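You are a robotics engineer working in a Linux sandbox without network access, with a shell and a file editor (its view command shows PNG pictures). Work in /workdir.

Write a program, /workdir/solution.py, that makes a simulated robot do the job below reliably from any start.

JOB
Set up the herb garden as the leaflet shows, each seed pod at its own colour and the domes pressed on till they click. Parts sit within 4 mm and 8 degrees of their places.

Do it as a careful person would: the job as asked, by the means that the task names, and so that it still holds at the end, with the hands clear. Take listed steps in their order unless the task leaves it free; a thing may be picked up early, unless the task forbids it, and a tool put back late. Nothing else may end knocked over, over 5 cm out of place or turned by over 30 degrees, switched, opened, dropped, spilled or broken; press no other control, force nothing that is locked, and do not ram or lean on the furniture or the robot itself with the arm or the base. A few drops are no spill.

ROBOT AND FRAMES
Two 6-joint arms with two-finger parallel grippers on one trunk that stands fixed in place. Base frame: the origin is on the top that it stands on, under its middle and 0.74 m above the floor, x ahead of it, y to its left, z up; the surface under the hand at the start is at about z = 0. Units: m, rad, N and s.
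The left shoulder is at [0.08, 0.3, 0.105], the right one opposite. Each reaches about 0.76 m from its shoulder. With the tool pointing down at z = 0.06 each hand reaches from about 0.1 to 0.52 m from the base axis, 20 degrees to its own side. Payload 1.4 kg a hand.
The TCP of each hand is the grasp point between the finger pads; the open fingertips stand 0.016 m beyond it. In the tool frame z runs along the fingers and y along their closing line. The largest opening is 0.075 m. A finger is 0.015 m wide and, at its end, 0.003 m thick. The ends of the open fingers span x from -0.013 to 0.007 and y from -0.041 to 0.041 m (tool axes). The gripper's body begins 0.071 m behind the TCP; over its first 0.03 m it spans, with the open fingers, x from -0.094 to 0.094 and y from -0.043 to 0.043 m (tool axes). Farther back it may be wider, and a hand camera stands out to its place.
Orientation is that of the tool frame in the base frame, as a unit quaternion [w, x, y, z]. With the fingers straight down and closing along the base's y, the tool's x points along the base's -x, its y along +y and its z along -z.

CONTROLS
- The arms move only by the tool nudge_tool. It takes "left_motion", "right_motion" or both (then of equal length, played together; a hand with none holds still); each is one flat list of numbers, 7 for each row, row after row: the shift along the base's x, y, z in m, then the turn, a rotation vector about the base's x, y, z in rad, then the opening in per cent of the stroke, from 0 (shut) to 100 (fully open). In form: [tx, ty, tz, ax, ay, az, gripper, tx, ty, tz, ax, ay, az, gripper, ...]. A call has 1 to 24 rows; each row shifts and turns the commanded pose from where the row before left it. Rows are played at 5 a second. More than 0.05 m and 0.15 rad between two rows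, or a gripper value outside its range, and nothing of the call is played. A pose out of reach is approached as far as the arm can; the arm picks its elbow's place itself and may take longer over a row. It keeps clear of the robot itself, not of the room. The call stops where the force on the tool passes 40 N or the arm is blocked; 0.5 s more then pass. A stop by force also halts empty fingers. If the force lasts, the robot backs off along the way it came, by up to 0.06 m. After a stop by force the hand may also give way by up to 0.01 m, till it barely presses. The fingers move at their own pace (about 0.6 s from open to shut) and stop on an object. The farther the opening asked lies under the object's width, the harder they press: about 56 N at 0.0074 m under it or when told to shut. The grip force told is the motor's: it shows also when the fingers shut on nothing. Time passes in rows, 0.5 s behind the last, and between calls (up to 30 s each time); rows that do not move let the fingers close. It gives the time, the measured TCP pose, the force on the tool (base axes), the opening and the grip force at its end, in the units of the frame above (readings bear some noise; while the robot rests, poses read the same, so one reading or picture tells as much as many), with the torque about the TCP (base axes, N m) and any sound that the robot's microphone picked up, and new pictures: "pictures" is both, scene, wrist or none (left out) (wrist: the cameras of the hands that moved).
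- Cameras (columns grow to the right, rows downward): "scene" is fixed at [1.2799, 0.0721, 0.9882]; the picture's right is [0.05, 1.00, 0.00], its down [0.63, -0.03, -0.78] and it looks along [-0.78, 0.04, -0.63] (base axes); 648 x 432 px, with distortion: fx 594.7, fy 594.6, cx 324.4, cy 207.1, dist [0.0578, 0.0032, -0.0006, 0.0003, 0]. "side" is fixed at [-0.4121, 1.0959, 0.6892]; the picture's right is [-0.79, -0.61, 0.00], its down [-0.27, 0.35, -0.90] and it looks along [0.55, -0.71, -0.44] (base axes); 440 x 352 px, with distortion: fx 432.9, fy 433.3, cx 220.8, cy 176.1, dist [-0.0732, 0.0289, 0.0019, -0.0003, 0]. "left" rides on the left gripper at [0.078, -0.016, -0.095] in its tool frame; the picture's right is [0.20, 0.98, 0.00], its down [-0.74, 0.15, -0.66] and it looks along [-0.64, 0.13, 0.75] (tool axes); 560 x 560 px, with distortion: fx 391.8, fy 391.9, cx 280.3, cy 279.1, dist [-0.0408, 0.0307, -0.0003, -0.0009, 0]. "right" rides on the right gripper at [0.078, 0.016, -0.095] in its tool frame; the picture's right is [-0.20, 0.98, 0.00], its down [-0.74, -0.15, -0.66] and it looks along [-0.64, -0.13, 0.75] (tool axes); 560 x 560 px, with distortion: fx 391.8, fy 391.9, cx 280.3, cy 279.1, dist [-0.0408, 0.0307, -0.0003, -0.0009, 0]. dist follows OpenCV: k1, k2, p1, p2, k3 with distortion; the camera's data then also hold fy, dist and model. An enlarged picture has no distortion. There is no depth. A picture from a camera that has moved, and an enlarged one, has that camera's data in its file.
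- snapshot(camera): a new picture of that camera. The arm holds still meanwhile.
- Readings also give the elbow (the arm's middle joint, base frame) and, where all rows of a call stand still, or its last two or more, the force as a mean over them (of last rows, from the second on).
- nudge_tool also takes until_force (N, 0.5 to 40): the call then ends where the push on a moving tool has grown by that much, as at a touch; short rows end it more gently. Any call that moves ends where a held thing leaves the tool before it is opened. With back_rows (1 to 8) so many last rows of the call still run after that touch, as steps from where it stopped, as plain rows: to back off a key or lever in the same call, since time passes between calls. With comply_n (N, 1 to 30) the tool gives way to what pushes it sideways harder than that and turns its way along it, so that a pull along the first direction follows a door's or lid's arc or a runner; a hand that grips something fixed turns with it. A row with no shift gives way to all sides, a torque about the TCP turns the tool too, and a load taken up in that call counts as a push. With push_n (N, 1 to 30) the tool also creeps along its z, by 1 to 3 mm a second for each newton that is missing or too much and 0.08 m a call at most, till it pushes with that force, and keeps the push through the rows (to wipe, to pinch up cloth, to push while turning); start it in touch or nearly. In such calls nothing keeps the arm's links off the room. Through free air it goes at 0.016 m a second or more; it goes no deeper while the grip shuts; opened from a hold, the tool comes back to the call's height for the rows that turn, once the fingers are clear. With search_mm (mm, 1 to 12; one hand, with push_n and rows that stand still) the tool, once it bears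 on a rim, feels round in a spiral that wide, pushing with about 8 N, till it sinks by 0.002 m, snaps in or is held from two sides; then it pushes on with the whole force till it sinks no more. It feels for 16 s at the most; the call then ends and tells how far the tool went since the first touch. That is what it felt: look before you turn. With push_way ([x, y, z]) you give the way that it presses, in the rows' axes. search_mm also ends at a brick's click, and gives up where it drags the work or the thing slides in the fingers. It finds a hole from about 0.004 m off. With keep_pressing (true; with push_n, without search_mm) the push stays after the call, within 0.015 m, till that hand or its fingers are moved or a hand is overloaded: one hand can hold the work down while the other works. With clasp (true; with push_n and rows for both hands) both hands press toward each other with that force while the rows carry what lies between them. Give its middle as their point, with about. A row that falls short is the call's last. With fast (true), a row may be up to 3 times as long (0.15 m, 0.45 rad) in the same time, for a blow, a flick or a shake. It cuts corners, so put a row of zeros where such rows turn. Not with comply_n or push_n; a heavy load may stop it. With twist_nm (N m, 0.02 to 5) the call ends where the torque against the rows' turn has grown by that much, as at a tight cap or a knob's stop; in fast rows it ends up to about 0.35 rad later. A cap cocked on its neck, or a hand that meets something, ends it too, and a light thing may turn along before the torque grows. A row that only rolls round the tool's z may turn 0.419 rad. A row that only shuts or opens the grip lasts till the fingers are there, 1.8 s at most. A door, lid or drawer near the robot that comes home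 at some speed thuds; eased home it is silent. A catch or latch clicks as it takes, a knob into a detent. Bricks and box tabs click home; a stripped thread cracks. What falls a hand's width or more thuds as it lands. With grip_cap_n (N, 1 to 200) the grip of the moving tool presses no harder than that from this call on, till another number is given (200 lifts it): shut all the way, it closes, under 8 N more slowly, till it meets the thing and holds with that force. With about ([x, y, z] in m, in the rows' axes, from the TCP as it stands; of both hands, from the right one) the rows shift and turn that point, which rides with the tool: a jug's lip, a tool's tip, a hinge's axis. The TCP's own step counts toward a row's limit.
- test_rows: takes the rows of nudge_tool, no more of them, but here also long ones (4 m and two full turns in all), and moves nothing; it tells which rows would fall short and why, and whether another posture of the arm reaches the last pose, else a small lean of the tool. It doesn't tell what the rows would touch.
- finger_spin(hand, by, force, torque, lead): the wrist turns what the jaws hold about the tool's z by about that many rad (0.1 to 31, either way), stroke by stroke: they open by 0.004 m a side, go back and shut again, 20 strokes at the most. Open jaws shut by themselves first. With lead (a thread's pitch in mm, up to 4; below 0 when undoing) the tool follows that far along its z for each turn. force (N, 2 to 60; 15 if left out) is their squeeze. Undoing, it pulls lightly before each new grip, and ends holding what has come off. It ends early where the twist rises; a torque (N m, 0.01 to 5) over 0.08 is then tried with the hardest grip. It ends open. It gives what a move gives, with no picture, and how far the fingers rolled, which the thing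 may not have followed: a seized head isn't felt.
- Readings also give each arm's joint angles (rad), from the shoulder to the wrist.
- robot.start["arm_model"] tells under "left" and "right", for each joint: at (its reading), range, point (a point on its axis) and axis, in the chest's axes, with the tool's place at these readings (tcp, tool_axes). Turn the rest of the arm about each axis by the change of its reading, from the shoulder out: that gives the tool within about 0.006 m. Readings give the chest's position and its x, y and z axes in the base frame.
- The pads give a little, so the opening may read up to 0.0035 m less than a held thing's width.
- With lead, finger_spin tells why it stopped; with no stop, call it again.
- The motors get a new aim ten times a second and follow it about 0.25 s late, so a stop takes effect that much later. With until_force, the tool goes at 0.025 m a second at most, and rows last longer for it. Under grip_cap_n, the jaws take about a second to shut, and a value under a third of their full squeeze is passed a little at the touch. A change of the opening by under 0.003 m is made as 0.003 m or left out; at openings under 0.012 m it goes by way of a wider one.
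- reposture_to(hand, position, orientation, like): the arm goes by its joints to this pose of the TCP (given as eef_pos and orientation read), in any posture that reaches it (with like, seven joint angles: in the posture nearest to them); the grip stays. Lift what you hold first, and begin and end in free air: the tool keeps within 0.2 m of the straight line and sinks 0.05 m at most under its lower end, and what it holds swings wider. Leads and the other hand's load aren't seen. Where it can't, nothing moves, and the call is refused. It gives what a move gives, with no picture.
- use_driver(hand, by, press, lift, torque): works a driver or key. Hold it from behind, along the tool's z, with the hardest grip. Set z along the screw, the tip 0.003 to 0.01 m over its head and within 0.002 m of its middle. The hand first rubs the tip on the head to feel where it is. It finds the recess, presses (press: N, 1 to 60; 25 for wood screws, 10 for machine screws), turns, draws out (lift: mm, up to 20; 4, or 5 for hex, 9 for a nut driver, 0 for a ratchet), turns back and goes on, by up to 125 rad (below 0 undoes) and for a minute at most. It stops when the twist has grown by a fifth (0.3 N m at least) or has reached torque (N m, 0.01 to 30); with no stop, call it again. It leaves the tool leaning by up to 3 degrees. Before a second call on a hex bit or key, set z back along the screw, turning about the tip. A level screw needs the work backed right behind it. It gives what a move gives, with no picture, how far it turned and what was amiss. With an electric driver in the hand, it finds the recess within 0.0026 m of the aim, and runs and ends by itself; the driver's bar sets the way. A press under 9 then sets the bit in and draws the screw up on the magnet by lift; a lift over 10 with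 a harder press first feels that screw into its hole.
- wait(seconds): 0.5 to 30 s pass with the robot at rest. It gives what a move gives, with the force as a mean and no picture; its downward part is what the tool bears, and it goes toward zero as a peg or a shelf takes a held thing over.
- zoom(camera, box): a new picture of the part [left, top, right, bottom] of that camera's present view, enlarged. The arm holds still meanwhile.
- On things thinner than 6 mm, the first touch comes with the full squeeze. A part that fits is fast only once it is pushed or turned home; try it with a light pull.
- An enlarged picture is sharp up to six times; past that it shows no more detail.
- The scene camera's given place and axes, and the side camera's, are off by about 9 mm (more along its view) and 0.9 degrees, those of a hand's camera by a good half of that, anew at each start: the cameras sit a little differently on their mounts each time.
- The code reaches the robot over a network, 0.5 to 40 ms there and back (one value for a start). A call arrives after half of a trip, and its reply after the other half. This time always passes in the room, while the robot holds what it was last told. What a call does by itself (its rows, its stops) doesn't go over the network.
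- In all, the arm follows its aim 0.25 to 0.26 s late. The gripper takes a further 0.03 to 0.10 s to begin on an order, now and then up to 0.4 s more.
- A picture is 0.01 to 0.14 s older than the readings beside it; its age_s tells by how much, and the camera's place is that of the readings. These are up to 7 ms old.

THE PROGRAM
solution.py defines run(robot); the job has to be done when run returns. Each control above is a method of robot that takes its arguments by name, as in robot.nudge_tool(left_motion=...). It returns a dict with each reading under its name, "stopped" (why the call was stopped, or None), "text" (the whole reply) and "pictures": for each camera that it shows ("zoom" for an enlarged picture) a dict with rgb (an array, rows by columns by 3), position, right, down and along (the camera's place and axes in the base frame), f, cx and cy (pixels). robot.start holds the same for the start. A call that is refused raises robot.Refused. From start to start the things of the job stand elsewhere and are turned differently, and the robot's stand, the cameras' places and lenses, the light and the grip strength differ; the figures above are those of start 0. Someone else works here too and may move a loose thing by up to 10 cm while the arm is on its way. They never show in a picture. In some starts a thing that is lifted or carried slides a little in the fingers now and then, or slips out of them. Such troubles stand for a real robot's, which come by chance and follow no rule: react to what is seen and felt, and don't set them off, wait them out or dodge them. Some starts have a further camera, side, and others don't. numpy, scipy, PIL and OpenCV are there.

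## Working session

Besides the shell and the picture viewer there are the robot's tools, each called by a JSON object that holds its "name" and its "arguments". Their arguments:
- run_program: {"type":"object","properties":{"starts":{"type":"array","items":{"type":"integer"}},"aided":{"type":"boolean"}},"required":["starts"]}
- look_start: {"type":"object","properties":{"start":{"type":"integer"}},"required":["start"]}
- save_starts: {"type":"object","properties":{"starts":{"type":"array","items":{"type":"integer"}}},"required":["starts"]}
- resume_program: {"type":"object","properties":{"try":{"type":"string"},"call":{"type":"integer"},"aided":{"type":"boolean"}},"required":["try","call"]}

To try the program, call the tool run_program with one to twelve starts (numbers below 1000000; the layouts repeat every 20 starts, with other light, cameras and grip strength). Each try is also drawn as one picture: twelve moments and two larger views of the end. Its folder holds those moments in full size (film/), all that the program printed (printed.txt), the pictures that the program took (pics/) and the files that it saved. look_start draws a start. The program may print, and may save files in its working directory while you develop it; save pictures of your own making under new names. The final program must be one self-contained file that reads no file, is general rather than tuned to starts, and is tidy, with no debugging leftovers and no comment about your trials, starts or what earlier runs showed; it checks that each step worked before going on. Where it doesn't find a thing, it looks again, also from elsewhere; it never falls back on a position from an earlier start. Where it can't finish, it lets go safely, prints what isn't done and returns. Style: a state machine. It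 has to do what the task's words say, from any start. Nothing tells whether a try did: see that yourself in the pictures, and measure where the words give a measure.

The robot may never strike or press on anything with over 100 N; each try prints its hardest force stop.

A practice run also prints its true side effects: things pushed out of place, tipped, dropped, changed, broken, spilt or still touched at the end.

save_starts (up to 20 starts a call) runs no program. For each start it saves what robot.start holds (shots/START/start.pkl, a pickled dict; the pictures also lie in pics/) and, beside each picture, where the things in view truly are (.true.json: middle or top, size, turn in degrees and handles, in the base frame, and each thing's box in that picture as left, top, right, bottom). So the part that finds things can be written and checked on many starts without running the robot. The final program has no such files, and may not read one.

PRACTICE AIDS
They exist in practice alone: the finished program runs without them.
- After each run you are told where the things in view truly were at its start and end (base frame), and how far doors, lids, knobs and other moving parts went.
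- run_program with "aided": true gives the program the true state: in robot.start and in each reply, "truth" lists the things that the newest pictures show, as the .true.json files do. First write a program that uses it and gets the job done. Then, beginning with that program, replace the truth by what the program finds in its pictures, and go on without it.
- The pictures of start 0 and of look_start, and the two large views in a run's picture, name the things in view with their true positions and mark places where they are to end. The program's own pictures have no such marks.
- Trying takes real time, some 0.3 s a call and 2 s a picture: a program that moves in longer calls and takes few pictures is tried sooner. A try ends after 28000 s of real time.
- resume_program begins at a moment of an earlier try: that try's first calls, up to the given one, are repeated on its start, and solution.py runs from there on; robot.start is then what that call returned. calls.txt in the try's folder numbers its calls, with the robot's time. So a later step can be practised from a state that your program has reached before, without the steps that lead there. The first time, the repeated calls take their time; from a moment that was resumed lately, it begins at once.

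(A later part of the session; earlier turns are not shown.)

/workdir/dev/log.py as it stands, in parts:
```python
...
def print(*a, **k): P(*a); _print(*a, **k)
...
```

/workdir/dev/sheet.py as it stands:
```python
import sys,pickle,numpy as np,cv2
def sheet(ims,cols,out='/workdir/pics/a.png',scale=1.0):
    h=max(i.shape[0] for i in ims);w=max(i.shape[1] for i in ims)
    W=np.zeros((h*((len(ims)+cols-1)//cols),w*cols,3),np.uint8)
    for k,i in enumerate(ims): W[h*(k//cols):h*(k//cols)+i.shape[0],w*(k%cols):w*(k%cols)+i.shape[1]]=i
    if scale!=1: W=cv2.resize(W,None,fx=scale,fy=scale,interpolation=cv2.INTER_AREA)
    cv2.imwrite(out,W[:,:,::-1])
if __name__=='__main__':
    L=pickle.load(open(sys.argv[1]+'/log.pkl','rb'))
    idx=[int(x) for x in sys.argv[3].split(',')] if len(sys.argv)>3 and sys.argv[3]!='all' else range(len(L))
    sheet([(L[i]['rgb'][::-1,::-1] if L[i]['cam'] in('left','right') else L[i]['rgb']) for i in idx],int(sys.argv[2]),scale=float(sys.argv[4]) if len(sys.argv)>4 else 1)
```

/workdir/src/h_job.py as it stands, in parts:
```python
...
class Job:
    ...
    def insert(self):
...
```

{"name": "run_program", "arguments": {"starts": [25,46,7,8,12,14]}}

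```text
start 25: the program ran to its end; ended at 983 s after 597 calls; force stops 0; side effects: none; picture: runs/021_start25/film.png
truly, at the start (base frame, m): herb garden tank middle [0.32, 0.162, 0.053], turned -82.0 degrees; water pump middle [0.463, -0.06, 0.043], turned -90.0 degrees; growing deck middle [0.335, 0.398, 0.03], turned 3.0 degrees; water gauge middle [0.463, -0.15, 0.039], turned -90.0 degrees; net pot middle [0.385, -0.042, 0.033], turned -90.0 degrees; basil seed pod middle [0.309, -0.166, 0.036], turned -90.0 degrees; net pot middle [0.385, -0.104, 0.033], turned -90.0 degrees; thyme seed pod middle [0.309, -0.042, 0.036], turned -90.0 degrees; net pot middle [0.385, -0.166, 0.033], turned -90.0 degrees; dill seed pod middle [0.309, -0.228, 0.036], turned -90.0 degrees; net pot middle [0.385, -0.228, 0.033], turned -90.0 degrees; chive seed pod middle [0.309, -0.104, 0.036], turned -90.0 degrees; lamp post middle [0.463, -0.228, 0.077], turned -90.0 degrees; grow lamp middle [0.327, 0.532, 0.033], turned -177.0 degrees; pod dome middle [0.235, -0.042, 0.037], turned -90.0 degrees; pod dome middle [0.235, -0.104, 0.037], turned -90.0 degrees
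truly, at the end (base frame, m): herb garden tank middle [0.32, 0.162, 0.053], turned -82.0 degrees; water pump middle [0.323, 0.227, 0.036], turned -82.0 degrees; growing deck middle [0.306, 0.16, 0.08], turned -82.0 degrees; water gauge middle [0.349, 0.081, 0.057], turned -81.0 degrees; net pot middle [0.276, 0.253, 0.059], turned -80.0 degrees; basil seed pod middle [0.275, 0.253, 0.066], turned -39.0 degrees; net pot middle [0.286, 0.189, 0.059], turned -61.0 degrees; thyme seed pod middle [0.285, 0.189, 0.066], turned -64.0 degrees; net pot middle [0.294, 0.124, 0.059], turned -88.0 degrees; dill seed pod middle [0.294, 0.125, 0.066], turned -51.0 degrees; net pot middle [0.303, 0.063, 0.059], turned -32.0 degrees; chive seed pod middle [0.302, 0.064, 0.066], turned -67.0 degrees; lamp post middle [0.463, -0.228, 0.077], turned -90.0 degrees; grow lamp middle [0.327, 0.532, 0.033], turned -177.0 degrees; pod dome middle [0.276, 0.253, 0.097], turned -23.0 degrees; pod dome middle [0.286, 0.189, 0.097], turned -71.0 degrees
Not done: dome, post, lamp

start 46: the program ran to its end; ended at 872 s after 503 calls; force stops 0; side effects: none; picture: runs/021_start46/film.png
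truly, at the start (base frame, m): herb garden tank middle [0.335, 0.153, 0.053], turned -83.0 degrees; water pump middle [0.463, -0.06, 0.043], turned -90.0 degrees; growing deck middle [0.335, 0.379, 0.03], turned 1.0 degrees; water gauge middle [0.463, -0.15, 0.039], turned -90.0 degrees; net pot middle [0.385, -0.042, 0.033], turned -90.0 degrees; basil seed pod middle [0.309, -0.166, 0.036], turned -90.0 degrees; net pot middle [0.385, -0.104, 0.033], turned -90.0 degrees; thyme seed pod middle [0.309, -0.042, 0.036], turned -90.0 degrees; net pot middle [0.385, -0.166, 0.033], turned -90.0 degrees; dill seed pod middle [0.309, -0.228, 0.036], turned -90.0 degrees; net pot middle [0.385, -0.228, 0.033], turned -90.0 degrees; chive seed pod middle [0.309, -0.104, 0.036], turned -90.0 degrees; lamp post middle [0.463, -0.228, 0.077], turned -90.0 degrees; grow lamp middle [0.332, 0.513, 0.033], turned -179.0 degrees; pod dome middle [0.235, -0.042, 0.037], turned -90.0 degrees; pod dome middle [0.235, -0.104, 0.037], turned -90.0 degrees
truly, at the end (base frame, m): herb garden tank middle [0.335, 0.153, 0.053], turned -83.0 degrees; water pump middle [0.341, 0.218, 0.036], turned -83.0 degrees; growing deck middle [0.321, 0.152, 0.08], turned -83.0 degrees; water gauge middle [0.362, 0.072, 0.057], turned -79.0 degrees; net pot middle [0.293, 0.245, 0.059], turned -64.0 degrees; basil seed pod middle [0.292, 0.246, 0.066], turned -44.0 degrees; net pot middle [0.284, -0.047, 0.035], turned -27.0 degrees; thyme seed pod middle [0.286, -0.058, 0.036], turned -28.0 degrees; net pot middle [0.308, 0.118, 0.059], turned -82.0 degrees; dill seed pod middle [0.307, 0.119, 0.066], turned -54.0 degrees; net pot middle [0.316, 0.056, 0.059], turned -38.0 degrees; chive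 seed pod middle [0.315, 0.057, 0.066], turned -73.0 degrees; lamp post middle [0.463, -0.228, 0.077], turned -90.0 degrees; grow lamp middle [0.332, 0.513, 0.033], turned -179.0 degrees; pod dome middle [0.293, 0.245, 0.097], turned -39.0 degrees; pod dome middle [0.235, -0.104, 0.037], turned -19.0 degrees
Not done: pot, dome, dome, dome, post, lamp

start 7: the program ran to its end; ended at 1164 s after 668 calls; force stops 0; side effects: none; picture: runs/021_start7/film.png
truly, at the start (base frame, m): herb garden tank middle [0.349, 0.16, 0.053], turned -90.0 degrees; water pump middle [0.463, -0.06, 0.043], turned -90.0 degrees; growing deck middle [0.325, 0.407, 0.03], turned 2.0 degrees; water gauge middle [0.463, -0.15, 0.039], turned -90.0 degrees; net pot middle [0.385, -0.042, 0.033], turned -90.0 degrees; basil seed pod middle [0.309, -0.166, 0.036], turned -90.0 degrees; net pot middle [0.385, -0.104, 0.033], turned -90.0 degrees; thyme seed pod middle [0.309, -0.042, 0.036], turned -90.0 degrees; net pot middle [0.385, -0.166, 0.033], turned -90.0 degrees; dill seed pod middle [0.309, -0.228, 0.036], turned -90.0 degrees; net pot middle [0.385, -0.228, 0.033], turned -90.0 degrees; chive seed pod middle [0.309, -0.104, 0.036], turned -90.0 degrees; lamp post middle [0.463, -0.228, 0.077], turned -90.0 degrees; grow lamp middle [0.32, 0.541, 0.033], turned -178.0 degrees; pod dome middle [0.235, -0.042, 0.037], turned -90.0 degrees; pod dome middle [0.235, -0.104, 0.037], turned -90.0 degrees
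truly, at the end (base frame, m): herb garden tank middle [0.349, 0.16, 0.053], turned -90.0 degrees; water pump middle [0.362, 0.224, 0.036], turned -90.0 degrees; growing deck middle [0.334, 0.159, 0.08], turned -90.0 degrees; water gauge middle [0.365, 0.075, 0.057], turned -75.0 degrees; net pot middle [0.318, 0.254, 0.059], turned -97.0 degrees; basil seed pod middle [0.317, 0.254, 0.066], turned -52.0 degrees; net pot middle [0.317, 0.191, 0.059], turned -65.0 degrees; thyme seed pod middle [0.317, 0.191, 0.066], turned -47.0 degrees; net pot middle [0.318, 0.126, 0.059], turned -79.0 degrees; dill seed pod middle [0.319, 0.127, 0.066], turned -45.0 degrees; net pot middle [0.317, 0.064, 0.059], turned -34.0 degrees; chive seed pod middle [0.317, 0.063, 0.066], turned -74.0 degrees; lamp post middle [0.463, -0.228, 0.077], turned -90.0 degrees; grow lamp middle [0.32, 0.541, 0.033], turned -178.0 degrees; pod dome middle [0.318, 0.254, 0.097], turned -20.0 degrees; pod dome middle [0.317, 0.191, 0.097], turned -76.0 degrees
Not done: pot, dome, post, lamp

start 8: the program ran to its end; ended at 1392 s after 804 calls; force stops 0; side effects: none; picture: runs/021_start8/film.png
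truly, at the start (base frame, m): herb garden tank middle [0.34, 0.167, 0.053], turned -99.0 degrees; water pump middle [0.463, -0.06, 0.043], turned -90.0 degrees; growing deck middle [0.306, 0.405, 0.03], turned -3.0 degrees; water gauge middle [0.463, -0.15, 0.039], turned -90.0 degrees; net pot middle [0.385, -0.042, 0.033], turned -90.0 degrees; basil seed pod middle [0.309, -0.166, 0.036], turned -90.0 degrees; net pot middle [0.385, -0.104, 0.033], turned -90.0 degrees; thyme seed pod middle [0.309, -0.042, 0.036], turned -90.0 degrees; net pot middle [0.385, -0.166, 0.033], turned -90.0 degrees; dill seed pod middle [0.309, -0.228, 0.036], turned -90.0 degrees; net pot middle [0.385, -0.228, 0.033], turned -90.0 degrees; chive seed pod middle [0.309, -0.104, 0.036], turned -90.0 degrees; lamp post middle [0.463, -0.228, 0.077], turned -90.0 degrees; grow lamp middle [0.313, 0.539, 0.033], turned 177.0 degrees; pod dome middle [0.235, -0.042, 0.037], turned -90.0 degrees; pod dome middle [0.235, -0.104, 0.037], turned -90.0 degrees
truly, at the end (base frame, m): herb garden tank middle [0.341, 0.167, 0.053], turned -99.0 degrees; water pump middle [0.363, 0.228, 0.036], turned -99.0 degrees; growing deck middle [0.327, 0.17, 0.08], turned -99.0 degrees; water gauge middle [0.344, 0.081, 0.057], turned -116.0 degrees; net pot middle [0.325, 0.266, 0.059], turned -25.0 degrees; basil seed pod middle [0.325, 0.266, 0.066], turned -46.0 degrees; net pot middle [0.315, 0.203, 0.059], turned -70.0 degrees; thyme seed pod middle [0.314, 0.203, 0.066], turned -55.0 degrees; net pot middle [0.306, 0.14, 0.059], turned -86.0 degrees; dill seed pod middle [0.304, 0.141, 0.066], turned -42.0 degrees; net pot middle [0.295, 0.077, 0.059], turned -45.0 degrees; chive seed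 pod middle [0.294, 0.077, 0.066], turned -75.0 degrees; lamp post middle [0.398, 0.158, 0.138], turned -99.0 degrees; grow lamp middle [0.313, 0.539, 0.033], turned 177.0 degrees; pod dome middle [0.325, 0.266, 0.097], turned 5.0 degrees; pod dome middle [0.315, 0.203, 0.097], turned -70.0 degrees
Not done: post, lamp

start 12: the program ran to its end; ended at 1171 s after 636 calls; force stops 0; side effects: none; picture: runs/021_start12/film.png
truly, at the start (base frame, m): herb garden tank middle [0.325, 0.159, 0.053], turned -95.0 degrees; water pump middle [0.463, -0.06, 0.043], turned -90.0 degrees; growing deck middle [0.337, 0.376, 0.03], turned 1.0 degrees; water gauge middle [0.463, -0.15, 0.039], turned -90.0 degrees; net pot middle [0.385, -0.042, 0.033], turned -90.0 degrees; basil seed pod middle [0.309, -0.166, 0.036], turned -90.0 degrees; net pot middle [0.385, -0.104, 0.033], turned -90.0 degrees; thyme seed pod middle [0.309, -0.042, 0.036], turned -90.0 degrees; net pot middle [0.385, -0.166, 0.033], turned -90.0 degrees; dill seed pod middle [0.309, -0.228, 0.036], turned -90.0 degrees; net pot middle [0.385, -0.228, 0.033], turned -90.0 degrees; chive seed pod middle [0.309, -0.104, 0.036], turned -90.0 degrees; lamp post middle [0.463, -0.228, 0.077], turned -90.0 degrees; grow lamp middle [0.334, 0.511, 0.033], turned -179.0 degrees; pod dome middle [0.235, -0.042, 0.037], turned -90.0 degrees; pod dome middle [0.235, -0.104, 0.037], turned -90.0 degrees
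truly, at the end (base frame, m): herb garden tank middle [0.325, 0.159, 0.053], turned -95.0 degrees; water pump middle [0.343, 0.222, 0.036], turned -95.0 degrees; growing deck middle [0.31, 0.159, 0.08], turned -95.0 degrees; water gauge middle [0.332, 0.072, 0.057], turned -110.0 degrees; net pot middle [0.304, 0.257, 0.059], turned -8.0 degrees; basil seed pod middle [0.304, 0.257, 0.066], turned -21.0 degrees; net pot middle [0.297, 0.192, 0.059], turned -57.0 degrees; thyme seed pod middle [0.297, 0.192, 0.066], turned -67.0 degrees; net pot middle [0.291, 0.13, 0.059], turned -80.0 degrees; dill seed pod middle [0.291, 0.13, 0.066], turned -36.0 degrees; net pot middle [0.284, 0.065, 0.059], turned -38.0 degrees; chive seed pod middle [0.283, 0.066, 0.066], turned -80.0 degrees; lamp post middle [0.463, -0.228, 0.077], turned -90.0 degrees; grow lamp middle [0.334, 0.511, 0.033], turned -179.0 degrees; pod dome middle [0.304, 0.257, 0.097], turned -51.0 degrees; pod dome middle [0.286, 0.202, 0.102], turned -94.0 degrees
Not done: dome, dome, dome, post, lamp

start 14: the program ran to its end; ended at 610 s after 343 calls; force stops 0; side effects: none; picture: runs/021_start14/film.png
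truly, at the start (base frame, m): herb garden tank middle [0.346, 0.149, 0.053], turned -92.0 degrees; water pump middle [0.463, -0.06, 0.043], turned -90.0 degrees; growing deck middle [0.324, 0.36, 0.03], turned 0.0 degrees; water gauge middle [0.463, -0.15, 0.039], turned -90.0 degrees; net pot middle [0.385, -0.042, 0.033], turned -90.0 degrees; basil seed pod middle [0.309, -0.166, 0.036], turned -90.0 degrees; net pot middle [0.385, -0.104, 0.033], turned -90.0 degrees; thyme seed pod middle [0.309, -0.042, 0.036], turned -90.0 degrees; net pot middle [0.385, -0.166, 0.033], turned -90.0 degrees; dill seed pod middle [0.309, -0.228, 0.036], turned -90.0 degrees; net pot middle [0.385, -0.228, 0.033], turned -90.0 degrees; chive seed pod middle [0.309, -0.104, 0.036], turned -90.0 degrees; lamp post middle [0.463, -0.228, 0.077], turned -90.0 degrees; grow lamp middle [0.325, 0.494, 0.033], turned 180.0 degrees; pod dome middle [0.235, -0.042, 0.037], turned -90.0 degrees; pod dome middle [0.235, -0.104, 0.037], turned -90.0 degrees
truly, at the end (base frame, m): herb garden tank middle [0.346, 0.149, 0.053], turned -92.0 degrees; water pump middle [0.361, 0.212, 0.036], turned -92.0 degrees; growing deck middle [0.332, 0.149, 0.08], turned -92.0 degrees; water gauge middle [0.36, 0.064, 0.057], turned -124.0 degrees; net pot middle [0.319, 0.245, 0.059], turned -7.0 degrees; basil seed pod middle [0.309, -0.166, 0.036], turned -90.0 degrees; net pot middle [0.316, 0.181, 0.059], turned -66.0 degrees; thyme seed pod middle [0.309, -0.042, 0.036], turned -90.0 degrees; net pot middle [0.314, 0.118, 0.059], turned -79.0 degrees; dill seed pod middle [0.309, -0.228, 0.036], turned -90.0 degrees; net pot middle [0.356, -0.223, 0.034], turned -90.0 degrees; chive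 seed pod middle [0.309, -0.104, 0.036], turned -90.0 degrees; lamp post middle [0.463, -0.228, 0.077], turned -90.0 degrees; grow lamp middle [0.325, 0.494, 0.033], turned 180.0 degrees; pod dome middle [0.235, -0.042, 0.037], turned -90.0 degrees; pod dome middle [0.235, -0.104, 0.037], turned -90.0 degrees
Not done: pot, pod, pod, pod, pod, dome, dome, dome, dome, post, lamp
```

```bash
cd /workdir; for s in 25 46 7 8 12 14; do echo "== $s $(tail -1 runs/021_start$s/log.txt)"; grep -n '!!\|REFUSED\|^adopt' runs/021_start$s/log.txt | grep -v 'heard: snap' | cut -c1-130; done
```

```text
== 25 real 1607
335:#447 push_n=8 search=4 !! the left tool went since the first touch: [0.0004, 0.0005, -0.007] stopped in row 5 (left hand): it 
450:adopt dome scan [545. 103. 34. 68. 71. -68.]
454:adopt dome hint [543. 103. 31. 66. 80. -57.]
== 46 real 1402
8:RECOVER n=41 t=105 pump !! Unseen ['pump']
11:adopt pump scan [ 453. -109. 11. -0. 0. 4.]
174:#247 until_=12 !! stopped in row 3 (right hand): the force on the tool changed by as much as was asked; the commanded pose now
327:#432 until_=12 !! stopped in row 5 (left hand): the force on the tool changed by as much as was asked; the commanded pose now 
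330:#436 push_n=8 search=4 !! the left tool went since the first touch: [0.0019, 0.0, -0.0187] stopped in row 5 (left hand): it sa
335:RECOVER n=443 t=730 dome !! Unseen ['pot']
361:adopt dome scan [190. 337. 29. -2. 87. 2.]
363:adopt pot scan [320. 51. 118. 0. 178. 4.]
367:adopt dome hint [ 241. -104. 21. 2. -2. 59.]
== 7 real 1907
278:#365 until_=12 !! stopped in row 2 (right hand): the force on the tool changed by as much as was asked; the commanded pose now
281:#369 push_n=7 search=4 !! the right tool went since the first touch: [0.0006, -0.0002, -0.0018] F [ 1 -4 8] w 22.6 g 8 z 107.9
331:#428 push_n=8 search=4 !! the left tool went since the first touch: [-0.0033, -0.0023, -0.007] stopped in row 5 (left hand): i
343:#444 push_n=8 search=4 !! the left tool went since the first touch: [-0.0008, -0.0005, -0.0025] F [ 5 0 12] w 45.8 g 8 z 94.2
386:RECOVER n=501 t=853 dome !! Unseen ['pot']
389:adopt pot hint [306. 202. 33. 5. 3. 31.]
417:RECOVER n=534 t=899 dome !! Unseen ['pot']
420:adopt pot hint [308. 198. 32. -1. 1. 31.]
425:RECOVER n=540 t=913 dome !! Unseen ['pot']
428:adopt pot hint [308. 197. 34. -2. 1. 31.]
505:adopt dome scan [530. 111. 31. 67. 72. -65.]
513:adopt dome scan [308. 199. 77. 0. 0. -0.]
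518:adopt pot scan [307. 72. 119. 0. 178. -0.]
== 8 real 2349
377:#496 until_=12 !! stopped in row 6 (right hand): the force on the tool changed by as much as was asked; the commanded pose now
380:#500 push_n=8 search=4 !! the right tool went since the first touch: [0.0032, 0.0035, -0.0103] stopped in row 5 (right hand): 
392:#513 push_n=8 search=4 !! the right tool went since the first touch: [0.0013, 0.0016, -0.006] F [-5 -8 11] w 46.0 g 10 z 105.5
439:RECOVER n=578 t=1000 post !! Unseen ['tank']
442:adopt tank hint [328. 167. -1. -0. -1. -11.]
473:RECOVER n=626 t=1079 post !! Unseen ['tank']
476:adopt tank hint [328. 167. -0. 0. -0. -11.]
505:RECOVER n=670 t=1154 post !! Unseen ['tank']
508:adopt tank hint [328. 167. -0. 0. -0. -11.]
537:RECOVER n=713 t=1227 post !! Unseen ['tank']
540:adopt tank hint [327. 167. 0. 1. 0. -11.]
569:RECOVER n=759 t=1309 post !! Unseen ['tank']
572:adopt tank hint [327. 168. 0. 1. 0. -11.]
601:RECOVER n=803 t=1387 post !! Unseen ['tank']
== 12 real 1820
120:RECOVER n=185 t=324 pot !! Blocked []
308:#427 until_=12 !! stopped in row 5 (left hand): the force on the tool changed by as much as was asked; the commanded pose now 
311:#431 push_n=8 search=4 !! the left tool went since the first touch: [0.0007, -0.0013, -0.0101] F [ 3 -1 11] w 46.0 g 10 z 98.3
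323:#446 push_n=8 search=4 !! the left tool went since the first touch: [0.0017, 0.0006, -0.0034] F [-4 1 12] w 45.5 g 8 z 91.8
359:#489 push_n=8 search=4 !! the left tool went since the first touch: [-0.0029, 0.0005, -0.0143] stopped in row 5 (left hand): i
364:RECOVER n=494 t=857 dome !! Unseen ['pot']
372:adopt pot hint [297. 200. 29. 0. 1. -5.]
376:RECOVER n=509 t=894 pot !! Unseen ['tank']
379:adopt tank hint [312. 165. -2. 0. 0. -5.]
387:RECOVER n=524 t=926 pot !! Unseen ['pot']
391:adopt dome scan [475. 176. 28. 72. 69. -70.]
396:adopt pot hint [299. 197. 30. 1. -2. -5.]
400:RECOVER n=550 t=1003 pot !! Unseen ['tank']
403:adopt tank hint [312. 165. -1. -1. 1. -6.]
414:RECOVER n=568 t=1038 pot !! Blocked []
424:RECOVER n=580 t=1062 dome !! Unseen ['pot']
430:adopt pot hint [299. 198. 31. 2. -2. -5.]
438:RECOVER n=594 t=1088 dome !! Unseen ['pot']
441:adopt pot hint [299. 198. 31. 1. -2. -5.]
448:RECOVER n=609 t=1118 dome !! Unseen ['pot']
454:adopt pot hint [299. 198. 31. 2. -3. -5.]
462:RECOVER n=621 t=1140 dome !! Unseen ['pot']
468:adopt pot hint [300. 198. 31. 2. -2. -5.]
476:RECOVER n=633 t=1162 dome !! Unseen ['pot']
== 14 real 967
88:RECOVER n=140 t=259 pot !! Blocked []
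181:#260 until_=12 !! stopped in row 3 (right hand): the force on the tool changed by as much as was asked; the commanded pose now
184:#264 push_n=7 search=4 !! the right tool went since the first touch: [0.0006, -0.0002, -0.0021] F [ 2 2 11] w 41.3 g 9 z 104.2
186:RECOVER n=265 t=478 pot !! Unseen ['deck']
198:#282 until_=12 !! stopped in row 9 (right hand): the force on the tool changed by as much as was asked; the commanded pose now
203:RECOVER n=288 t=513 pot !! Unseen ['pot']
207:adopt pot scan [ 372. -224. 28. -110. 3. 139.]
208:adopt dome scan [ 224. -226. 16. 0. -0. 0.]
212:adopt deck hint [326. 151. 68. 0. -2. -2.]
216:RECOVER n=304 t=551 deck !! Unseen ['tank']
219:adopt tank hint [326. 152. 1. 0. -0. -2.]
```

```bash
cd /workdir; sed -n '398,445p' runs/021_start8/log.txt | cut -c1-190; echo; sed -n '174,222p' runs/021_start14/log.txt | cut -c1-190; echo; sed -n '78,92p' runs/021_start14/log.txt | cut -c1-190; echo;  sed -n '110,124p' runs/021_start12/log.txt | cut -c1-190
```

```text
#524 grip_c=10 F [-3 3 -3] w 0.0 g 16 z 156.2
@525 pot:47/6 tank:73/2 dome:81/8 hand [ 15.3 -6.2 51.1 -24.4 -0.7 -92.3] seat [ 0.3 0.1 1.2 -0.4 -0.4 0.5]
settle [1.1 0.4]
@528 pot:47/6 tank:77/2 dome:81/8 hand [ 12.6 -4.2 41.5 -24.9 0.6 -91.4] seat [ 0.4 0.1 1.2 -0.1 -0.5 0.5]
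#529 until_=12 F [ 3 -3 2] w 0.0 g 16 z 138.2
#530 push_n=10 F [ 0 -2 10] w 0.0 g 16 z 133.1
#531 push_n=16 !! heard: snap F [-1 -1 18] w 0.0 g 16 z 131.2
CHECK n=533 t=918 dome
@534 pot:45/6 tank:74/2 dome:85/7 hand [ 12.9 -4.4 49.3 -25.5 1.2 -91.8] seat [ 0.3 -0. 1.2 0.3 -1.1 0.5]
CHOOSE n=534 t=918
plan right cost 5.2 tilt 50 az 88>79 (0, 0, 58) from [ 451. -237. 5.]
REACH n=534 t=918 post
@539 post:80/6 hand [-4. 1.6 37.8 -0.3 -0.5 -0.1]
settle [1.3]
@541 post:82/6 hand [-0.2 -1.7 40.7 0.1 -0.2 -0.5]
@543 post:80/5 hand [ 0.5 -0.8 -0.2 -0.1 -0. 0.2]
GRASP n=543 t=937 post
#544 grip_c=25 F [3 0 0] w 13.7 g 21 z 78.0
@545 post:73/5 hand [-1.2 -0.4 -0.1 0.2 0.2 -0.2]
@547 post:72/5 hand [-0.9 -0.5 0.2 0.1 0.5 0.1]
CARRY n=547 t=941 post
ALIGN n=551 t=952 post
@552 tank:66/3 post:75/5 hand [ 0.9 -0.3 -0.3 0.2 -0.1 0.1] seat [-3. -3.8 55.7 0.1 0.3 -0. ]
settle [2. 1.7]
@555 tank:66/2 post:78/4 hand [ 1.1 -0.2 -0.5 0.3 -0.2 0.2] seat [ 1.5 0.3 58.1 0.3 -0.4 -0.1]
@557 tank:68/3 post:85/5 hand [ 1.6 -0.1 -0.7 0.4 -0.3 0.2] seat [-1. 0.3 53.1 0.6 -0.3 0. ]
settle [1.1 0.8 1.8 1.9]
@562 tank:58/3 post:90/5 hand [ 1.9 -0.1 -0.9 0.5 -0.4 0.3] seat [-0.3 1.3 50.4 0.6 0.1 -0.1]
settle [0.2]
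@564 tank:63/3 post:89/5 hand [ 2. 0. -1. 0.5 -0.5 0.3] seat [-0.2 -0.1 52. 0.3 -0. 0.1]
INSERT n=564 t=968 post
#565 until_=12 F [6 5 2] w 13.7 g 21 z 162.9
#566 push_n=10 F [3 1 8] w 13.7 g 22 z 159.8
@567 tank:53/4 hand [ 2. 0. -1. 0.5 -0.5 0.3] seat [ 0.9 4.3 4.4 3.1 -1.3 -0.2]
RELEASE n=567 t=974 post
CHECK n=570 t=979 post
@571 tank:71/3 post:67/6 hand [ 5.2 -5.5 36.3 0.3 -1.3 1.4] seat [ 0.4 2.5 23. 2.3 -0.1 -0.2]
@573 post:46/8 hand [-21.6 1.5 116.8 -25. -6.3 -78.6] seat [ 0.8 0.7 22.7 0.9 -0.6 -0. ]
PRESS n=573 t=984 post
#577 grip_c=10 F [-4 2 -4] w 0.0 g 16 z 259.6
@578 post:50/6 hand [ 57.4 -7.2 96.3 -74.7 -11.3 -81. ] seat [ 0.9 0.7 22.6 0.8 -0.4 -0.3]
RECOVER n=578 t=1000 post !! Unseen ['tank']
FIND n=579 t=1002 post
@586 lamp:45/7
adopt tank hint [328. 167. -1. -0. -1. -11.]
CHOOSE n=586 t=1018
plan left cost 3.0 tilt 26 az -11>-11 (0, 0, 77) from [399. 155. 83.]
REACH n=586 t=1018 post

@251 pot:64/8c17 hand [-1. -0.1 0.1 -0.8 0.2 0.1]
@253 pot:73/8c19 hand [-0.9 -0.2 0. -0.8 -0.4 0.1]
CARRY n=253 t=443 pot
ALIGN n=256 t=452 pot
@257 pot:68/8c14 tank:57/6 deck:44/4c19 hand [-0.6 -0.1 -0.1 -0.6 -0.6 0. ] seat [-0.5 -0.6 62.2 -0.4 -0.3 -0.2]
@259 pot:71/8c15 tank:58/7 deck:43/4c22 hand [-0.6 -0.1 -0.2 -0.7 -0.7 0.1] seat [ 0. -0.1 46.9 -0.2 -0.2 0.2]
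INSERT n=259 t=453 pot
#260 until_=12 !! stopped in row 3 (right hand): the force on the tool changed by as much as was asked; the commanded pose now lies on the row's line, as far along as the tool go F [-1 0 -1]
#262 push_n=4 F [6 9 3] w 41.0 g 7 z 112.1
@263 pot:65/6c20 tank:66/5 deck:32/4c18 hand [-0.6 -0.1 -0.2 -0.7 -0.6 0.1] seat [-0.3 0.2 5.6 0.3 -0.3 -0.2]
#264 push_n=7 search=4 !! the right tool went since the first touch: [0.0006, -0.0002, -0.0021] F [ 2 2 11] w 41.3 g 9 z 104.2
@265 pot:49/4 tank:52/5 !deck:23/4c23 hand [-0.3 0.1 -0.8 -0.1 1. -0.2] seat [ 8.8 -0.7 -1.8 -0.3 -7.4 -0.7]
RECOVER n=265 t=478 pot !! Unseen ['deck']
CARRY n=267 t=481 pot
ALIGN n=268 t=486 pot
@269 pot:40/7 hand [ 1.6 -0.6 -1.2 -1.8 -17.5 0.5] seat [ 16.5 0.2 66. 1.3 -18.4 0.1]
settle [0.9]
@271 pot:63/7 hand [ 4.2 -0.5 0.8 -1.3 -27.3 0.6] seat [ 8.2 0.1 58.1 -0.7 -9.6 -0.1]
settle [1.4 1.1]
@274 pot:62/7 hand [ 4.1 -0.6 0.9 -1.4 -27.5 0.6] seat [ 1.4 0. 60.8 0.2 -0.6 0.3]
@276 pot:60/7 hand [ 4.1 -0.6 0.9 -1.4 -27.5 0.6] seat [-1.7 -0.8 45.5 -0.3 0.6 -0.2]
settle [1.2 1.1 0.9 1. ]
@281 pot:59/7 hand [ 4.1 -0.6 0.9 -1.4 -27.6 0.6] seat [-0.7 0.5 46.3 0.2 0.1 0.2]
INSERT n=281 t=502 pot
#282 until_=12 !! stopped in row 9 (right hand): the force on the tool changed by as much as was asked; the commanded pose now lies on the row's line, as far along as the tool go F [-6 -1 -2
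#284 push_n=4 F [6 1 8] w 41.0 g 6 z 89.2
RELEASE n=284 t=509 pot
CHECK n=287 t=513 pot
@288 !pot:12/7c8 hand [ 7.7 -2.1 39.7 -1.3 -27.3 0.8] seat [ 7.5 2.7 24.2 0.7 -2. -0.1]
RECOVER n=288 t=513 pot !! Unseen ['pot']
FIND n=289 t=515 pot
@293 green:88/3 yellow:67/8 post:58/3
@298 purple:81/3 yellow:72/8 pink:78/5c15 dome:38/4 dome:54/10 post:55/8
adopt pot scan [ 372. -224. 28. -110. 3. 139.]
adopt dome scan [ 224. -226. 16. 0. -0. 0.]
CHOOSE n=298 t=534
FIND n=298 t=534 deck
@303 tank:76/7 lamp:76/4 !pump:9/10
adopt deck hint [326. 151. 68. 0. -2. -2.]
CHOOSE n=303 t=551
CHECK n=303 t=551 deck
@304 hand [320.6 492.1 19. -10.8 1.2 -33.4] seat [-0.4 -0.8 1.7 0.4 -1.5 0.2]
RECOVER n=304 t=551 deck !! Unseen ['tank']
FIND n=306 t=554 deck
@312 green:72/3 purple:67/8 pink:77/8 pot:37/2 dome:79/4
adopt tank hint [326. 152. 1. 0. -0. -2.]
CHOOSE n=312 t=566
plan left cost 2.9 tilt 2 az -92>-92 (23, 0, 9.5) from [326. 151. 69.]
REACH n=312 t=566 deck

CHECK n=129 t=236 gauge
@130 gauge:85/6 tank:51/3 deck:54/5c26 hand [ 3.1 -2.3 43.5 -0.4 0.4 -0.5] seat [-0.6 -1. 0.6 -0. 0.1 0.1]
CHOOSE n=130 t=236
plan left cost 2.7 tilt 15 az -44>28 (0, 0, 48.5) from [378. -42. 4.]
REACH n=130 t=236 pot
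@136 pot:66/7 hand [-3.2 -0.9 38.7 0.3 -0.7 -0.4]
@138 pot:69/7 hand [-1.5 0.5 -0.7 -0.3 -0. -0.3]
GRASP n=138 t=256 pot
#139 grip_c=7 F [-2 2 1] w 44.9 g 6 z 65.9
@140 pot:56/8 hand [-8.5 0. -4. -0.5 3.3 -0.3]
RECOVER n=140 t=259 pot !! Blocked []
FIND n=143 t=264 pot
@149 green:97/4 purple:70/8 pink:85/8c23 gauge:58/6c28 pot:63/7c19 pot:71/7c12 pot:78/3 tank:47/5 deck:68/2c2 dome:60/10 dome:72/10 dome:57/3
CHOOSE n=149 t=281
plan left cost 2.7 tilt 15 az -44>27 (0, 0, 48.5) from [375. -43. 4.]

REACH n=169 t=300 pot
@172 pot:72/7 hand [-3.7 -0.6 36.7 0.4 -0.9 -0.2]
settle [3.2 1.8 1.2 1.2]
@177 pot:74/7 hand [ 1.4 0.1 43.5 -0.1 0.2 0. ]
settle [3.3 2.4 1.1]
@181 pot:75/7 hand [-0.5 1.4 39.8 0.1 -0.1 -0.3]
@183 pot:68/7 hand [-1.6 -0.9 -1.7 0.3 -0.3 -0. ]
GRASP n=183 t=322 pot
#184 grip_c=7 F [-4 3 0] w 44.2 g 8 z 66.2
@185 pot:58/8 hand [-5.2 0.5 -2.9 1. 0.7 -0.4]
RECOVER n=185 t=324 pot !! Blocked []
FIND n=189 t=331 pot
@195 green:84/8 purple:74/3 yellow:91/3 pink:83/8 gauge:60/6c29 pot:75/4 pot:66/7 pot:63/7 tank:63/3 dome:75/10 dome:66/10 dome:79/10 post:71/7
CHOOSE n=195 t=349
plan left cost 2.9 tilt 25 az -44>-20 (0, 0, 48.5) from [ 387. -101. 3.]
```

```bash
cd /workdir; python - <<'EOF'
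import cv2,sys,glob
sys.path.insert(0,'dev')
from sheet import sheet
def g(r,n):
    im=cv2.imread(f'runs/021_start{r}/o{n:04d}.jpg')[:,:,::-1].copy(); cv2.putText(im,f'{r}:{n}',(5,20),0,.6,(255,255,0),2); return im
sheet([g(14,138),g(14,140),g(12,185),g(14,259),g(14,263),g(14,265),g(8,564),g(8,567),g(8,571)],3,scale=.8)
EOF
```

```text
(no output)
```

View /workdir/pics/a.png

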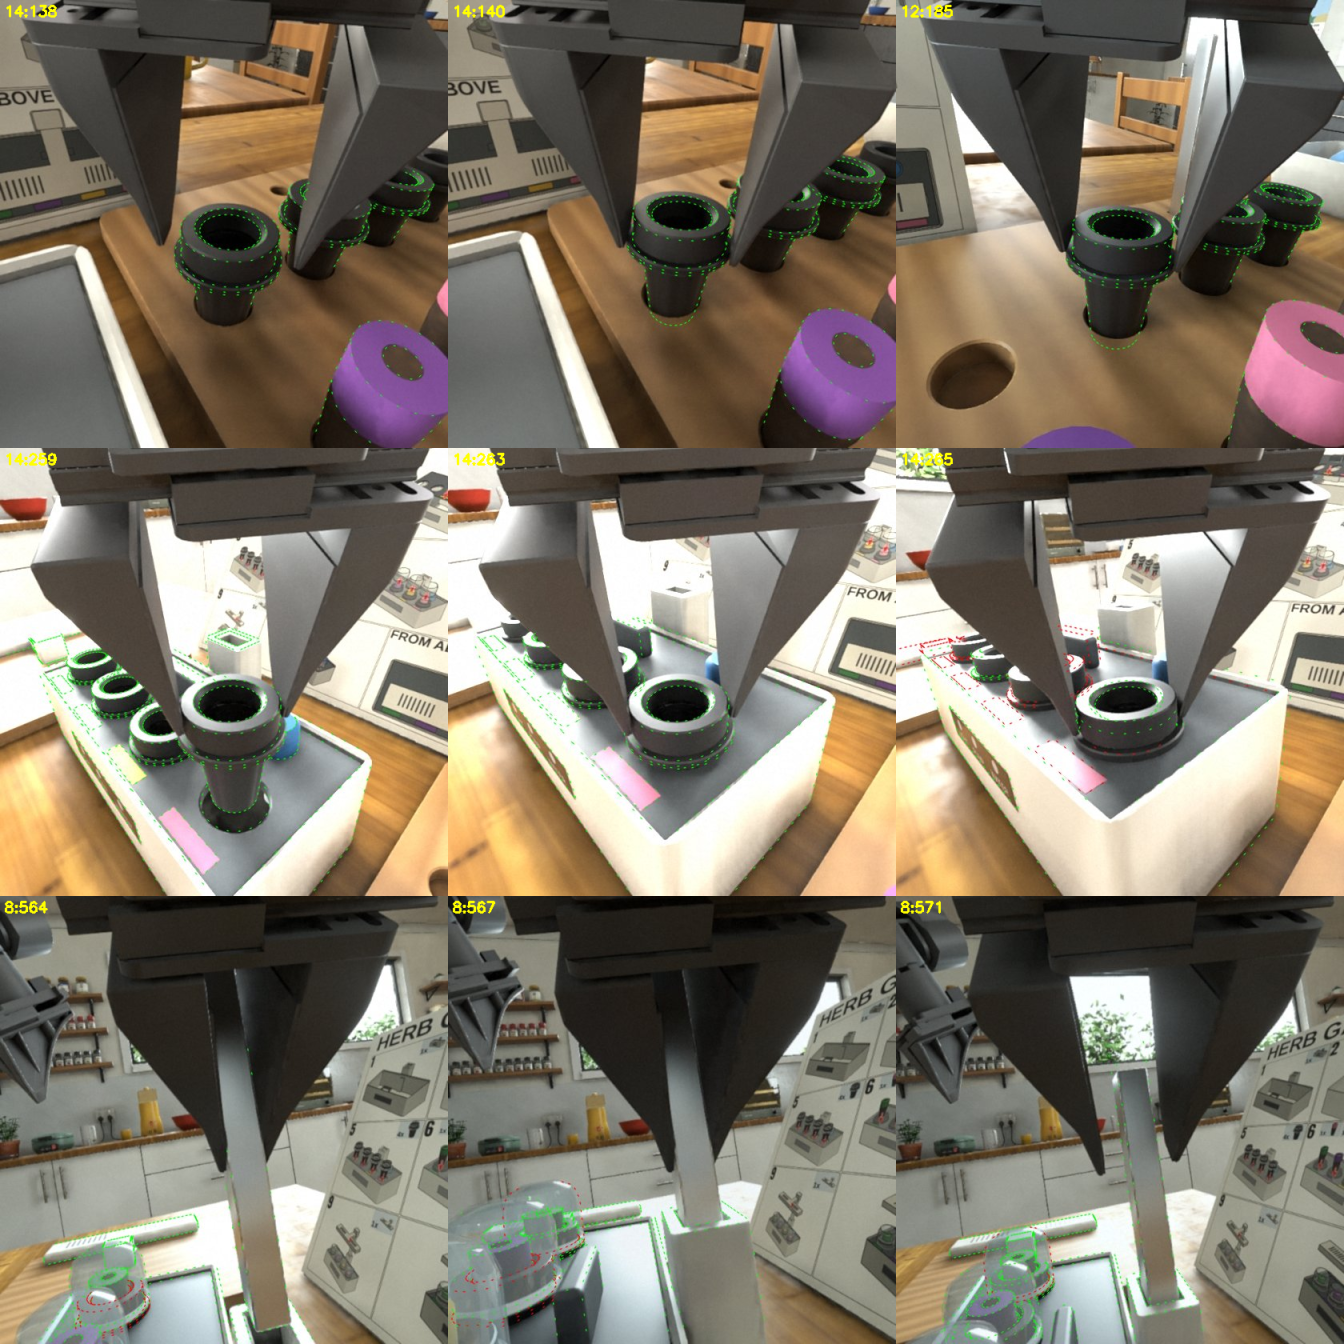

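```bash
cd /workdir; cat dev/mot1.py; python dev/mot1.py 021_start14 134 140; python dev/mot1.py 021_start12 172 185;  python dev/mot1.py 021_start14 255 268
```

```text
import json,sys,numpy as np
np.set_printoptions(precision=2,suppress=True,linewidth=200,formatter={'float':lambda v:'%5.2f'%v})
D=180/np.pi
for l in open(f'/workdir/runs/{sys.argv[1]}/mot.txt').readlines()[int(sys.argv[2]):int(sys.argv[3])]:
    r=json.loads(l); q0,q,c,c0=(np.array(r[k])*D for k in('q0','q','c','c0'))
    if r['o']: continue
    print(r['n'],r['arm'][0],r['by'][:3],'dq',np.round(q-q0,1)[:4],'way',''.join('-0+'[int(w)+1] for w in r['way']),'c-q',c[-1]-q,'q',q[1:4].round().astype(int).tolist())
202 l pla dq [-0.00 -0.10 -0.20  0.70] way +++-++ c-q [ 0.01  0.07  0.18 -0.69 -0.01  0.00] q [-6, 117, 51]
203 l pla dq [-0.00 -0.00 -0.00  0.00] way 000000 c-q [ 0.01  0.02  0.02 -0.00 -0.01  0.00] q [-6, 117, 51]
204 l pla dq [ 0.90 -3.10 -6.70  9.90] way +--+++ c-q [-0.01 -0.87  0.22 -0.41  0.07  0.19] q [-9, 110, 61]
206 l pla dq [-60.90 -4.40 -22.80 19.90] way ---+-- c-q [-0.93 -0.77 -0.34  0.34 -0.60 -0.94] q [-13, 87, 81]
251 r pla dq [ 0.00  0.10 -0.50  0.40] way 000000 c-q [-0.05 -0.07  0.54 -0.35 -0.02  0.01] q [35, 62, 58]
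252 r pla dq [ 0.50 -2.90 -3.50  7.00] way +--+0+ c-q [ 0.02 -1.28 -0.07 -0.23  0.09  0.40] q [32, 58, 65]
254 r pla dq [ 0.20  0.40 -1.50  1.20] way ++-+0+ c-q [ 0.11  0.75 -0.22  0.14  0.00  0.01] q [33, 57, 66]
255 r pla dq [ 4.00  6.40 -11.50 14.40] way ++-+-- c-q [ 0.31  0.47 -0.25  0.66 -0.13 -0.47] q [39, 45, 80]
257 r pla dq [-47.50 -33.60 52.30 -21.30] way --+-++ c-q [-0.12 -0.99  1.32 -1.16  0.17  0.53] q [5, 98, 59]
258 r pla dq [-4.70 -3.20  5.30 -2.40] way --+-++ c-q [-0.24 -1.18  1.42 -0.97 -0.07  0.53] q [2, 103, 56]
259 r pla dq [ 0.40 -0.50  3.80 -3.30] way +-+--+ c-q [-0.00 -0.56  0.19 -0.36 -0.28  0.15] q [2, 107, 53]
261 r pla dq [-1.00  4.70  4.40 -8.60] way -++--- c-q [-0.16  0.60  0.04 -0.09 -0.29 -0.54] q [6, 111, 45]
263 r pla dq [-0.20  0.10 -0.90  0.60] way -++--- c-q [-0.25  0.45  1.01 -0.66 -0.35 -0.27] q [6, 110, 45]
267 r pla dq [-0.00 -1.30 -4.30  5.10] way ---+-- c-q [-0.33 -0.42 -0.37  0.27 -0.44 -0.46] q [5, 106, 50]
269 r pla dq [-0.20  5.20 -36.90 32.10] way -+-+-- c-q [-0.38  0.59 -0.80  0.53 -0.40 -0.44] q [10, 69, 82]
270 r pla dq [45.00 19.10 -27.40  2.90] way ++-+-- c-q [ 0.28  0.40  0.28 -0.32 -0.19 -0.43] q [29, 42, 85]
```

```bash
cd /workdir; cat > dev/mot1.py <<'EOF'
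import json,sys,numpy as np
np.set_printoptions(precision=2,suppress=True,linewidth=200,formatter={'float':lambda v:'%5.1f'%v})
D=180/np.pi
for l in open(f'/workdir/runs/{sys.argv[1]}/mot.txt'):
    r=json.loads(l); q0,q,c,c0=(np.array(r[k])*D for k in('q0','q','c','c0'))
    if not int(sys.argv[2])<=r['n']<=int(sys.argv[3]): continue
    print(r['n'],r['arm'][0],(r['o'] or [''])[0][:5],len(c),'dq',q-q0,''.join('-0+'[int(w)+1] for w in r['way']),'c-q',c[-1]-q,'F',np.round(r['F']).astype(int))
EOF
python dev/mot1.py 021_start14 134 140; python dev/mot1.py 021_start12 172 185;  python dev/mot1.py 021_start14 258 268; grep -h -A1 'grip_c' runs/021_start*/log.txt | grep -B1 'pot:.*hand' | grep -v '^--' | paste - - | grep 'c=7' | awk '{print}' | cut -c1-130 | head -30
```

```text
134 l  10 dq [ 13.9   9.6  -7.1  -0.8  -0.5   0.3] ++---+ c-q [  0.3  -1.0   2.3  -1.7  -0.0   0.3] F [-4  6 -2]
135 l  3 dq [  0.1  -2.9   7.4  -4.4   0.6  -0.6] +-+-+- c-q [  0.3  -0.6  -0.1  -0.5   0.2   0.1] F [ 10 -10   4]
137 l  6 dq [  0.1   1.6   6.1  -8.3  -0.5   0.2] +++--+ c-q [  0.1   1.2  -0.4   0.1  -0.2   0.6] F [1 0 2]
139 l grip_ 5 dq [ -0.0   0.3   0.4  -0.3  -0.1   0.2] +++--+ c-q [  0.2   0.6  -0.1   0.0  -0.3   0.2] F [-2  2  1]
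173 l  7 dq [  0.0  -1.6   1.2  -1.6  -0.3   0.2] -++--- c-q [ -0.5   1.9  -0.3   0.5  -0.5  -0.5] F [0 0 2]
174 l  6 dq [ -0.2   1.2  -0.3   0.4   0.0  -0.2] -++--- c-q [ -0.2   0.7  -0.0   0.1  -0.5  -0.3] F [-3  3  1]
175 l  7 dq [  0.1  -0.4  -0.7   0.6   0.1   0.1] -++--- c-q [ -0.4   1.1   0.7  -0.5  -0.6  -0.4] F [ 0 -2  3]
176 l  7 dq [ -0.1   0.1  -0.3   0.4  -0.1  -0.0] -++--- c-q [ -0.3   1.0   1.0  -0.9  -0.5  -0.4] F [ 0 -1  3]
178 l  6 dq [ -0.0   0.2   1.7  -1.3   0.1  -0.0] -++--- c-q [ -0.3   0.9  -0.7   0.5  -0.5  -0.4] F [-3  3 -1]
179 l  7 dq [ -0.1   0.2  -2.3   1.6  -0.2   0.1] -++--- c-q [ -0.2   0.7   1.6  -1.1  -0.3  -0.5] F [-2  0  2]
180 l  7 dq [  0.4  -0.1   0.9  -0.6   0.3  -0.2] -++--- c-q [ -0.5   0.8   0.7  -0.6  -0.6  -0.3] F [0 0 1]
182 l  6 dq [ -0.4   4.4   1.2  -5.4  -0.0  -0.1] -++--- c-q [ -0.3   0.7   0.4  -0.5  -0.6  -0.3] F [-1  2  1]
184 l grip_ 5 dq [  0.0  -0.0   0.7  -0.8  -0.1   0.1] -++--- c-q [ -0.3   0.9  -0.2   0.4  -0.5  -0.5] F [-4  3  0]
258 r  3 dq [ -0.2  -0.7   4.6  -3.9  -0.4  -0.4] --+--- c-q [ -0.2  -0.4  -0.5   0.4  -0.5  -0.2] F [3 6 3]
260 r until 13 dq [ -0.2  -0.1   1.3  -1.3  -0.4   0.1] 000000 c-q [ -0.1   0.4  10.3  -9.3  -0.1   0.6] F [-1  0 -1]
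261 r  4 dq [  0.0  -0.2   0.3  -0.3   0.1   0.1] 000000 c-q [ -0.0   0.2  -0.3   0.3  -0.1  -0.1] F [2 5 2]
262 r push_ 12 dq [  0.0  -0.9   9.5  -8.6  -0.0   0.1] 000000 c-q [ -0.0   1.0  -9.8   8.9  -0.1  -0.2] F [6 9 3]
264 r push_ 5 dq [  0.2  -7.9  15.2 -15.9  -0.5   0.6] 000000 c-q [ -0.2   7.9 -15.2  15.9   0.5  -0.6] F [ 2  2 11]
266 r  3 dq [ -0.1   0.1  -4.7   9.0  -0.0   0.0] 000000 c-q [  0.1  -0.1   4.7  -9.0   0.0  -0.0] F [-4 -7 -2]
267 r  8 dq [ -0.3   4.2 -25.4  24.8   0.1  -0.5] -+-+0- c-q [ -0.2   0.3  -1.6  -1.5  -0.2  -0.1] F [-2 -5 -3]
268 r  17 dq [-41.2 -21.5  39.8 -17.5   6.0  14.0] --+-++ c-q [ -0.5  -0.6   0.6  -1.0  -0.2   0.3] F [3 2 1]
#147 grip_c=7 F [0 1 2] w 39.8 g 10 z 69.2	@148 pot:54/7 hand [-1.6 0.1 -0.7 -0.4 0.1 -0.1]
#184 grip_c=7 F [-4 3 0] w 44.2 g 8 z 66.2	@185 pot:58/8 hand [-5.2 0.5 -2.9 1. 0.7 -0.4]
#210 grip_c=7 F [-3 3 0] w 39.4 g 5 z 70.2	@211 pot:66/8 hand [ 0.6 0.1 -1.6 0.5 0.5 -0.3]
#234 grip_c=7 F [0 1 3] w 40.7 g 6 z 66.7	@235 pot:58/8 hand [-0.9 -0.2 -2. 0.2 -0.9 -0.1]
#265 grip_c=7 F [-2 0 0] w 40.9 g 7 z 68.2	@266 pot:58/8 hand [-0.8 -0.3 -1.1 -0.4 0. 0.4]
#567 grip_c=7 F [0 0 1] w 47.3 g 6 z 94.1	@568 pot:39/5 tank:67/3 deck:71/3 hand [-1.8 -0.4 -1. -1. 1.4 0.1] seat [ 2.4 1.9 -0.3 3
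#139 grip_c=7 F [-2 2 1] w 44.9 g 6 z 65.9	@140 pot:56/8 hand [-8.5 0. -4. -0.5 3.3 -0.3]
#160 grip_c=7 F [-2 3 1] w 42.5 g 9 z 67.5	@161 pot:48/8 hand [-5.7 -1.2 -1.5 -2.6 0.8 0.5]
#186 grip_c=7 F [-3 4 0] w 41.3 g 4 z 70.5	@187 pot:62/8 hand [-2.1 0.2 -1. 0.9 -0.5 -0.2]
#212 grip_c=7 F [1 0 2] w 39.8 g 10 z 75.6	@213 pot:62/8 hand [-1.5 -0.2 -0.4 -0.3 -0.5 -0.1]
#250 grip_c=7 F [-2 0 2] w 41.0 g 7 z 75.1	@251 pot:64/8c17 hand [-1. -0.1 0.1 -0.8 0.2 0.1]
#147 grip_c=7 F [-1 2 1] w 39.8 g 7 z 67.8	@148 pot:63/7 hand [-1.4 0. -2.2 -0.2 -0.2 0.1]
#181 grip_c=7 F [-2 2 1] w 39.6 g 8 z 70.8	@182 pot:63/8 hand [-1.2 -0.2 1.6 -2.2 1.1 0.7]
#210 grip_c=7 F [ 1 -1 2] w 40.0 g 9 z 60.7	@211 pot:52/8 hand [-2.6 -0.3 -0.2 0.3 0.3 -0.3]
#239 grip_c=7 F [-1 0 3] w 41.0 g 5 z 62.1	@240 pot:57/8 hand [-1.8 -0.2 -1.4 -0.2 0.4 -0. ]
#150 grip_c=7 F [-1 2 1] w 40.0 g 10 z 69.4	@151 pot:66/7 hand [-2. 0.1 -2. 0.1 0.1 -0.2]
#177 grip_c=7 F [-3 3 1] w 40.3 g 6 z 72.4	@178 pot:64/8 hand [ 0.4 -0.1 -0.1 -1.3 -0.5 0.3]
#205 grip_c=7 F [ 0 -2 2] w 40.0 g 10 z 63.2	@206 pot:57/8 hand [-2.4 -0.5 -0.1 -0.4 -0.3 0.3]
#232 grip_c=7 F [-2 0 2] w 41.1 g 6 z 63.2	@233 pot:62/8 hand [-3.1 -0.2 -1.9 0. 0.2 -0.1]
#159 grip_c=7 F [-3 2 2] w 40.3 g 6 z 72.7	@160 pot:65/7 hand [-0.7 -0. -2.4 0.1 -0.5 -0. ]
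#183 grip_c=7 F [0 1 2] w 39.6 g 6 z 74.9	@184 pot:67/8 hand [-0.6 -0.1 -2.5 0.1 -0.3 0.1]
#213 grip_c=7 F [ 1 -1 2] w 39.8 g 8 z 68.8	@214 pot:59/8 hand [-0.3 -0.2 -0.4 0.3 -0.4 -0.1]
#243 grip_c=7 F [-2 2 1] w 40.8 g 6 z 96.6	@244 pot:70/6 tank:70/4 deck:76/4 hand [-0.7 -0.3 -0.7 0.1 -0.6 -0.3] seat [-2.1 0.5 0.
#269 grip_c=7 F [0 1 2] w 41.0 g 6 z 69.0	@270 pot:61/8 hand [-1.4 0. -0.4 0.9 -0.2 -0.4]
#135 grip_c=7 F [ 4 -3 3] w 40.0 g 10 z 66.9	@136 pot:62/7 hand [-2.2 0. -2.3 -0.1 -0.4 -0. ]
#160 grip_c=7 F [-2 3 -1] w 40.8 g 5 z 68.7	@161 pot:61/8 hand [ 1.1 -0. 1. -0.6 0.2 0.3]
#189 grip_c=7 F [2 1 3] w 39.8 g 8 z 78.7	@190 pot:57/8 hand [-0.5 -0.5 -0.5 -1. -0.2 0.3]
#217 grip_c=7 F [-1 0 2] w 40.9 g 7 z 76.2	@218 pot:61/8 hand [-1.6 -0.1 -1.1 0.6 -0.2 -0.3]
```

```bash
cd /workdir; sed -n '136,142p' runs/021_start14/calls.txt | cut -c1-200; ls runs/021_start14/pics | sed -n '30,40p' | tr '\n' ' '; f=$(ls runs/021_start14/pics/*left.json | sed -n 12p); cat $f | head -c 700
```

```text
136 254.3 s snapshot
137 256.2 s nudge_tool
138 256.2 s snapshot
139 258.8 s nudge_tool
140 258.8 s snapshot
141 260.0 s nudge_tool
142 261.8 s nudge_tool
049_left.png 054_left.json 054_left.png 057_left.json 057_left.png 059_left.json 059_left.png 062_left.json 062_left.png 067_left.json 067_left.png {"position": [0.2437, 0.2377, 0.1907], "right": [0.1748, 0.9787, -0.1074], "down": [0.3421, 0.042, 0.9387], "along": [0.9232, -0.2009, -0.3274], "f": 391.8, "cx": 280.3, "cy": 279.1, "fy": 391.9, "dist": [-0.0408, 0.0307, -0.0003, -0.0009, 0], "model": "radial", "age_s": 0.037}
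```

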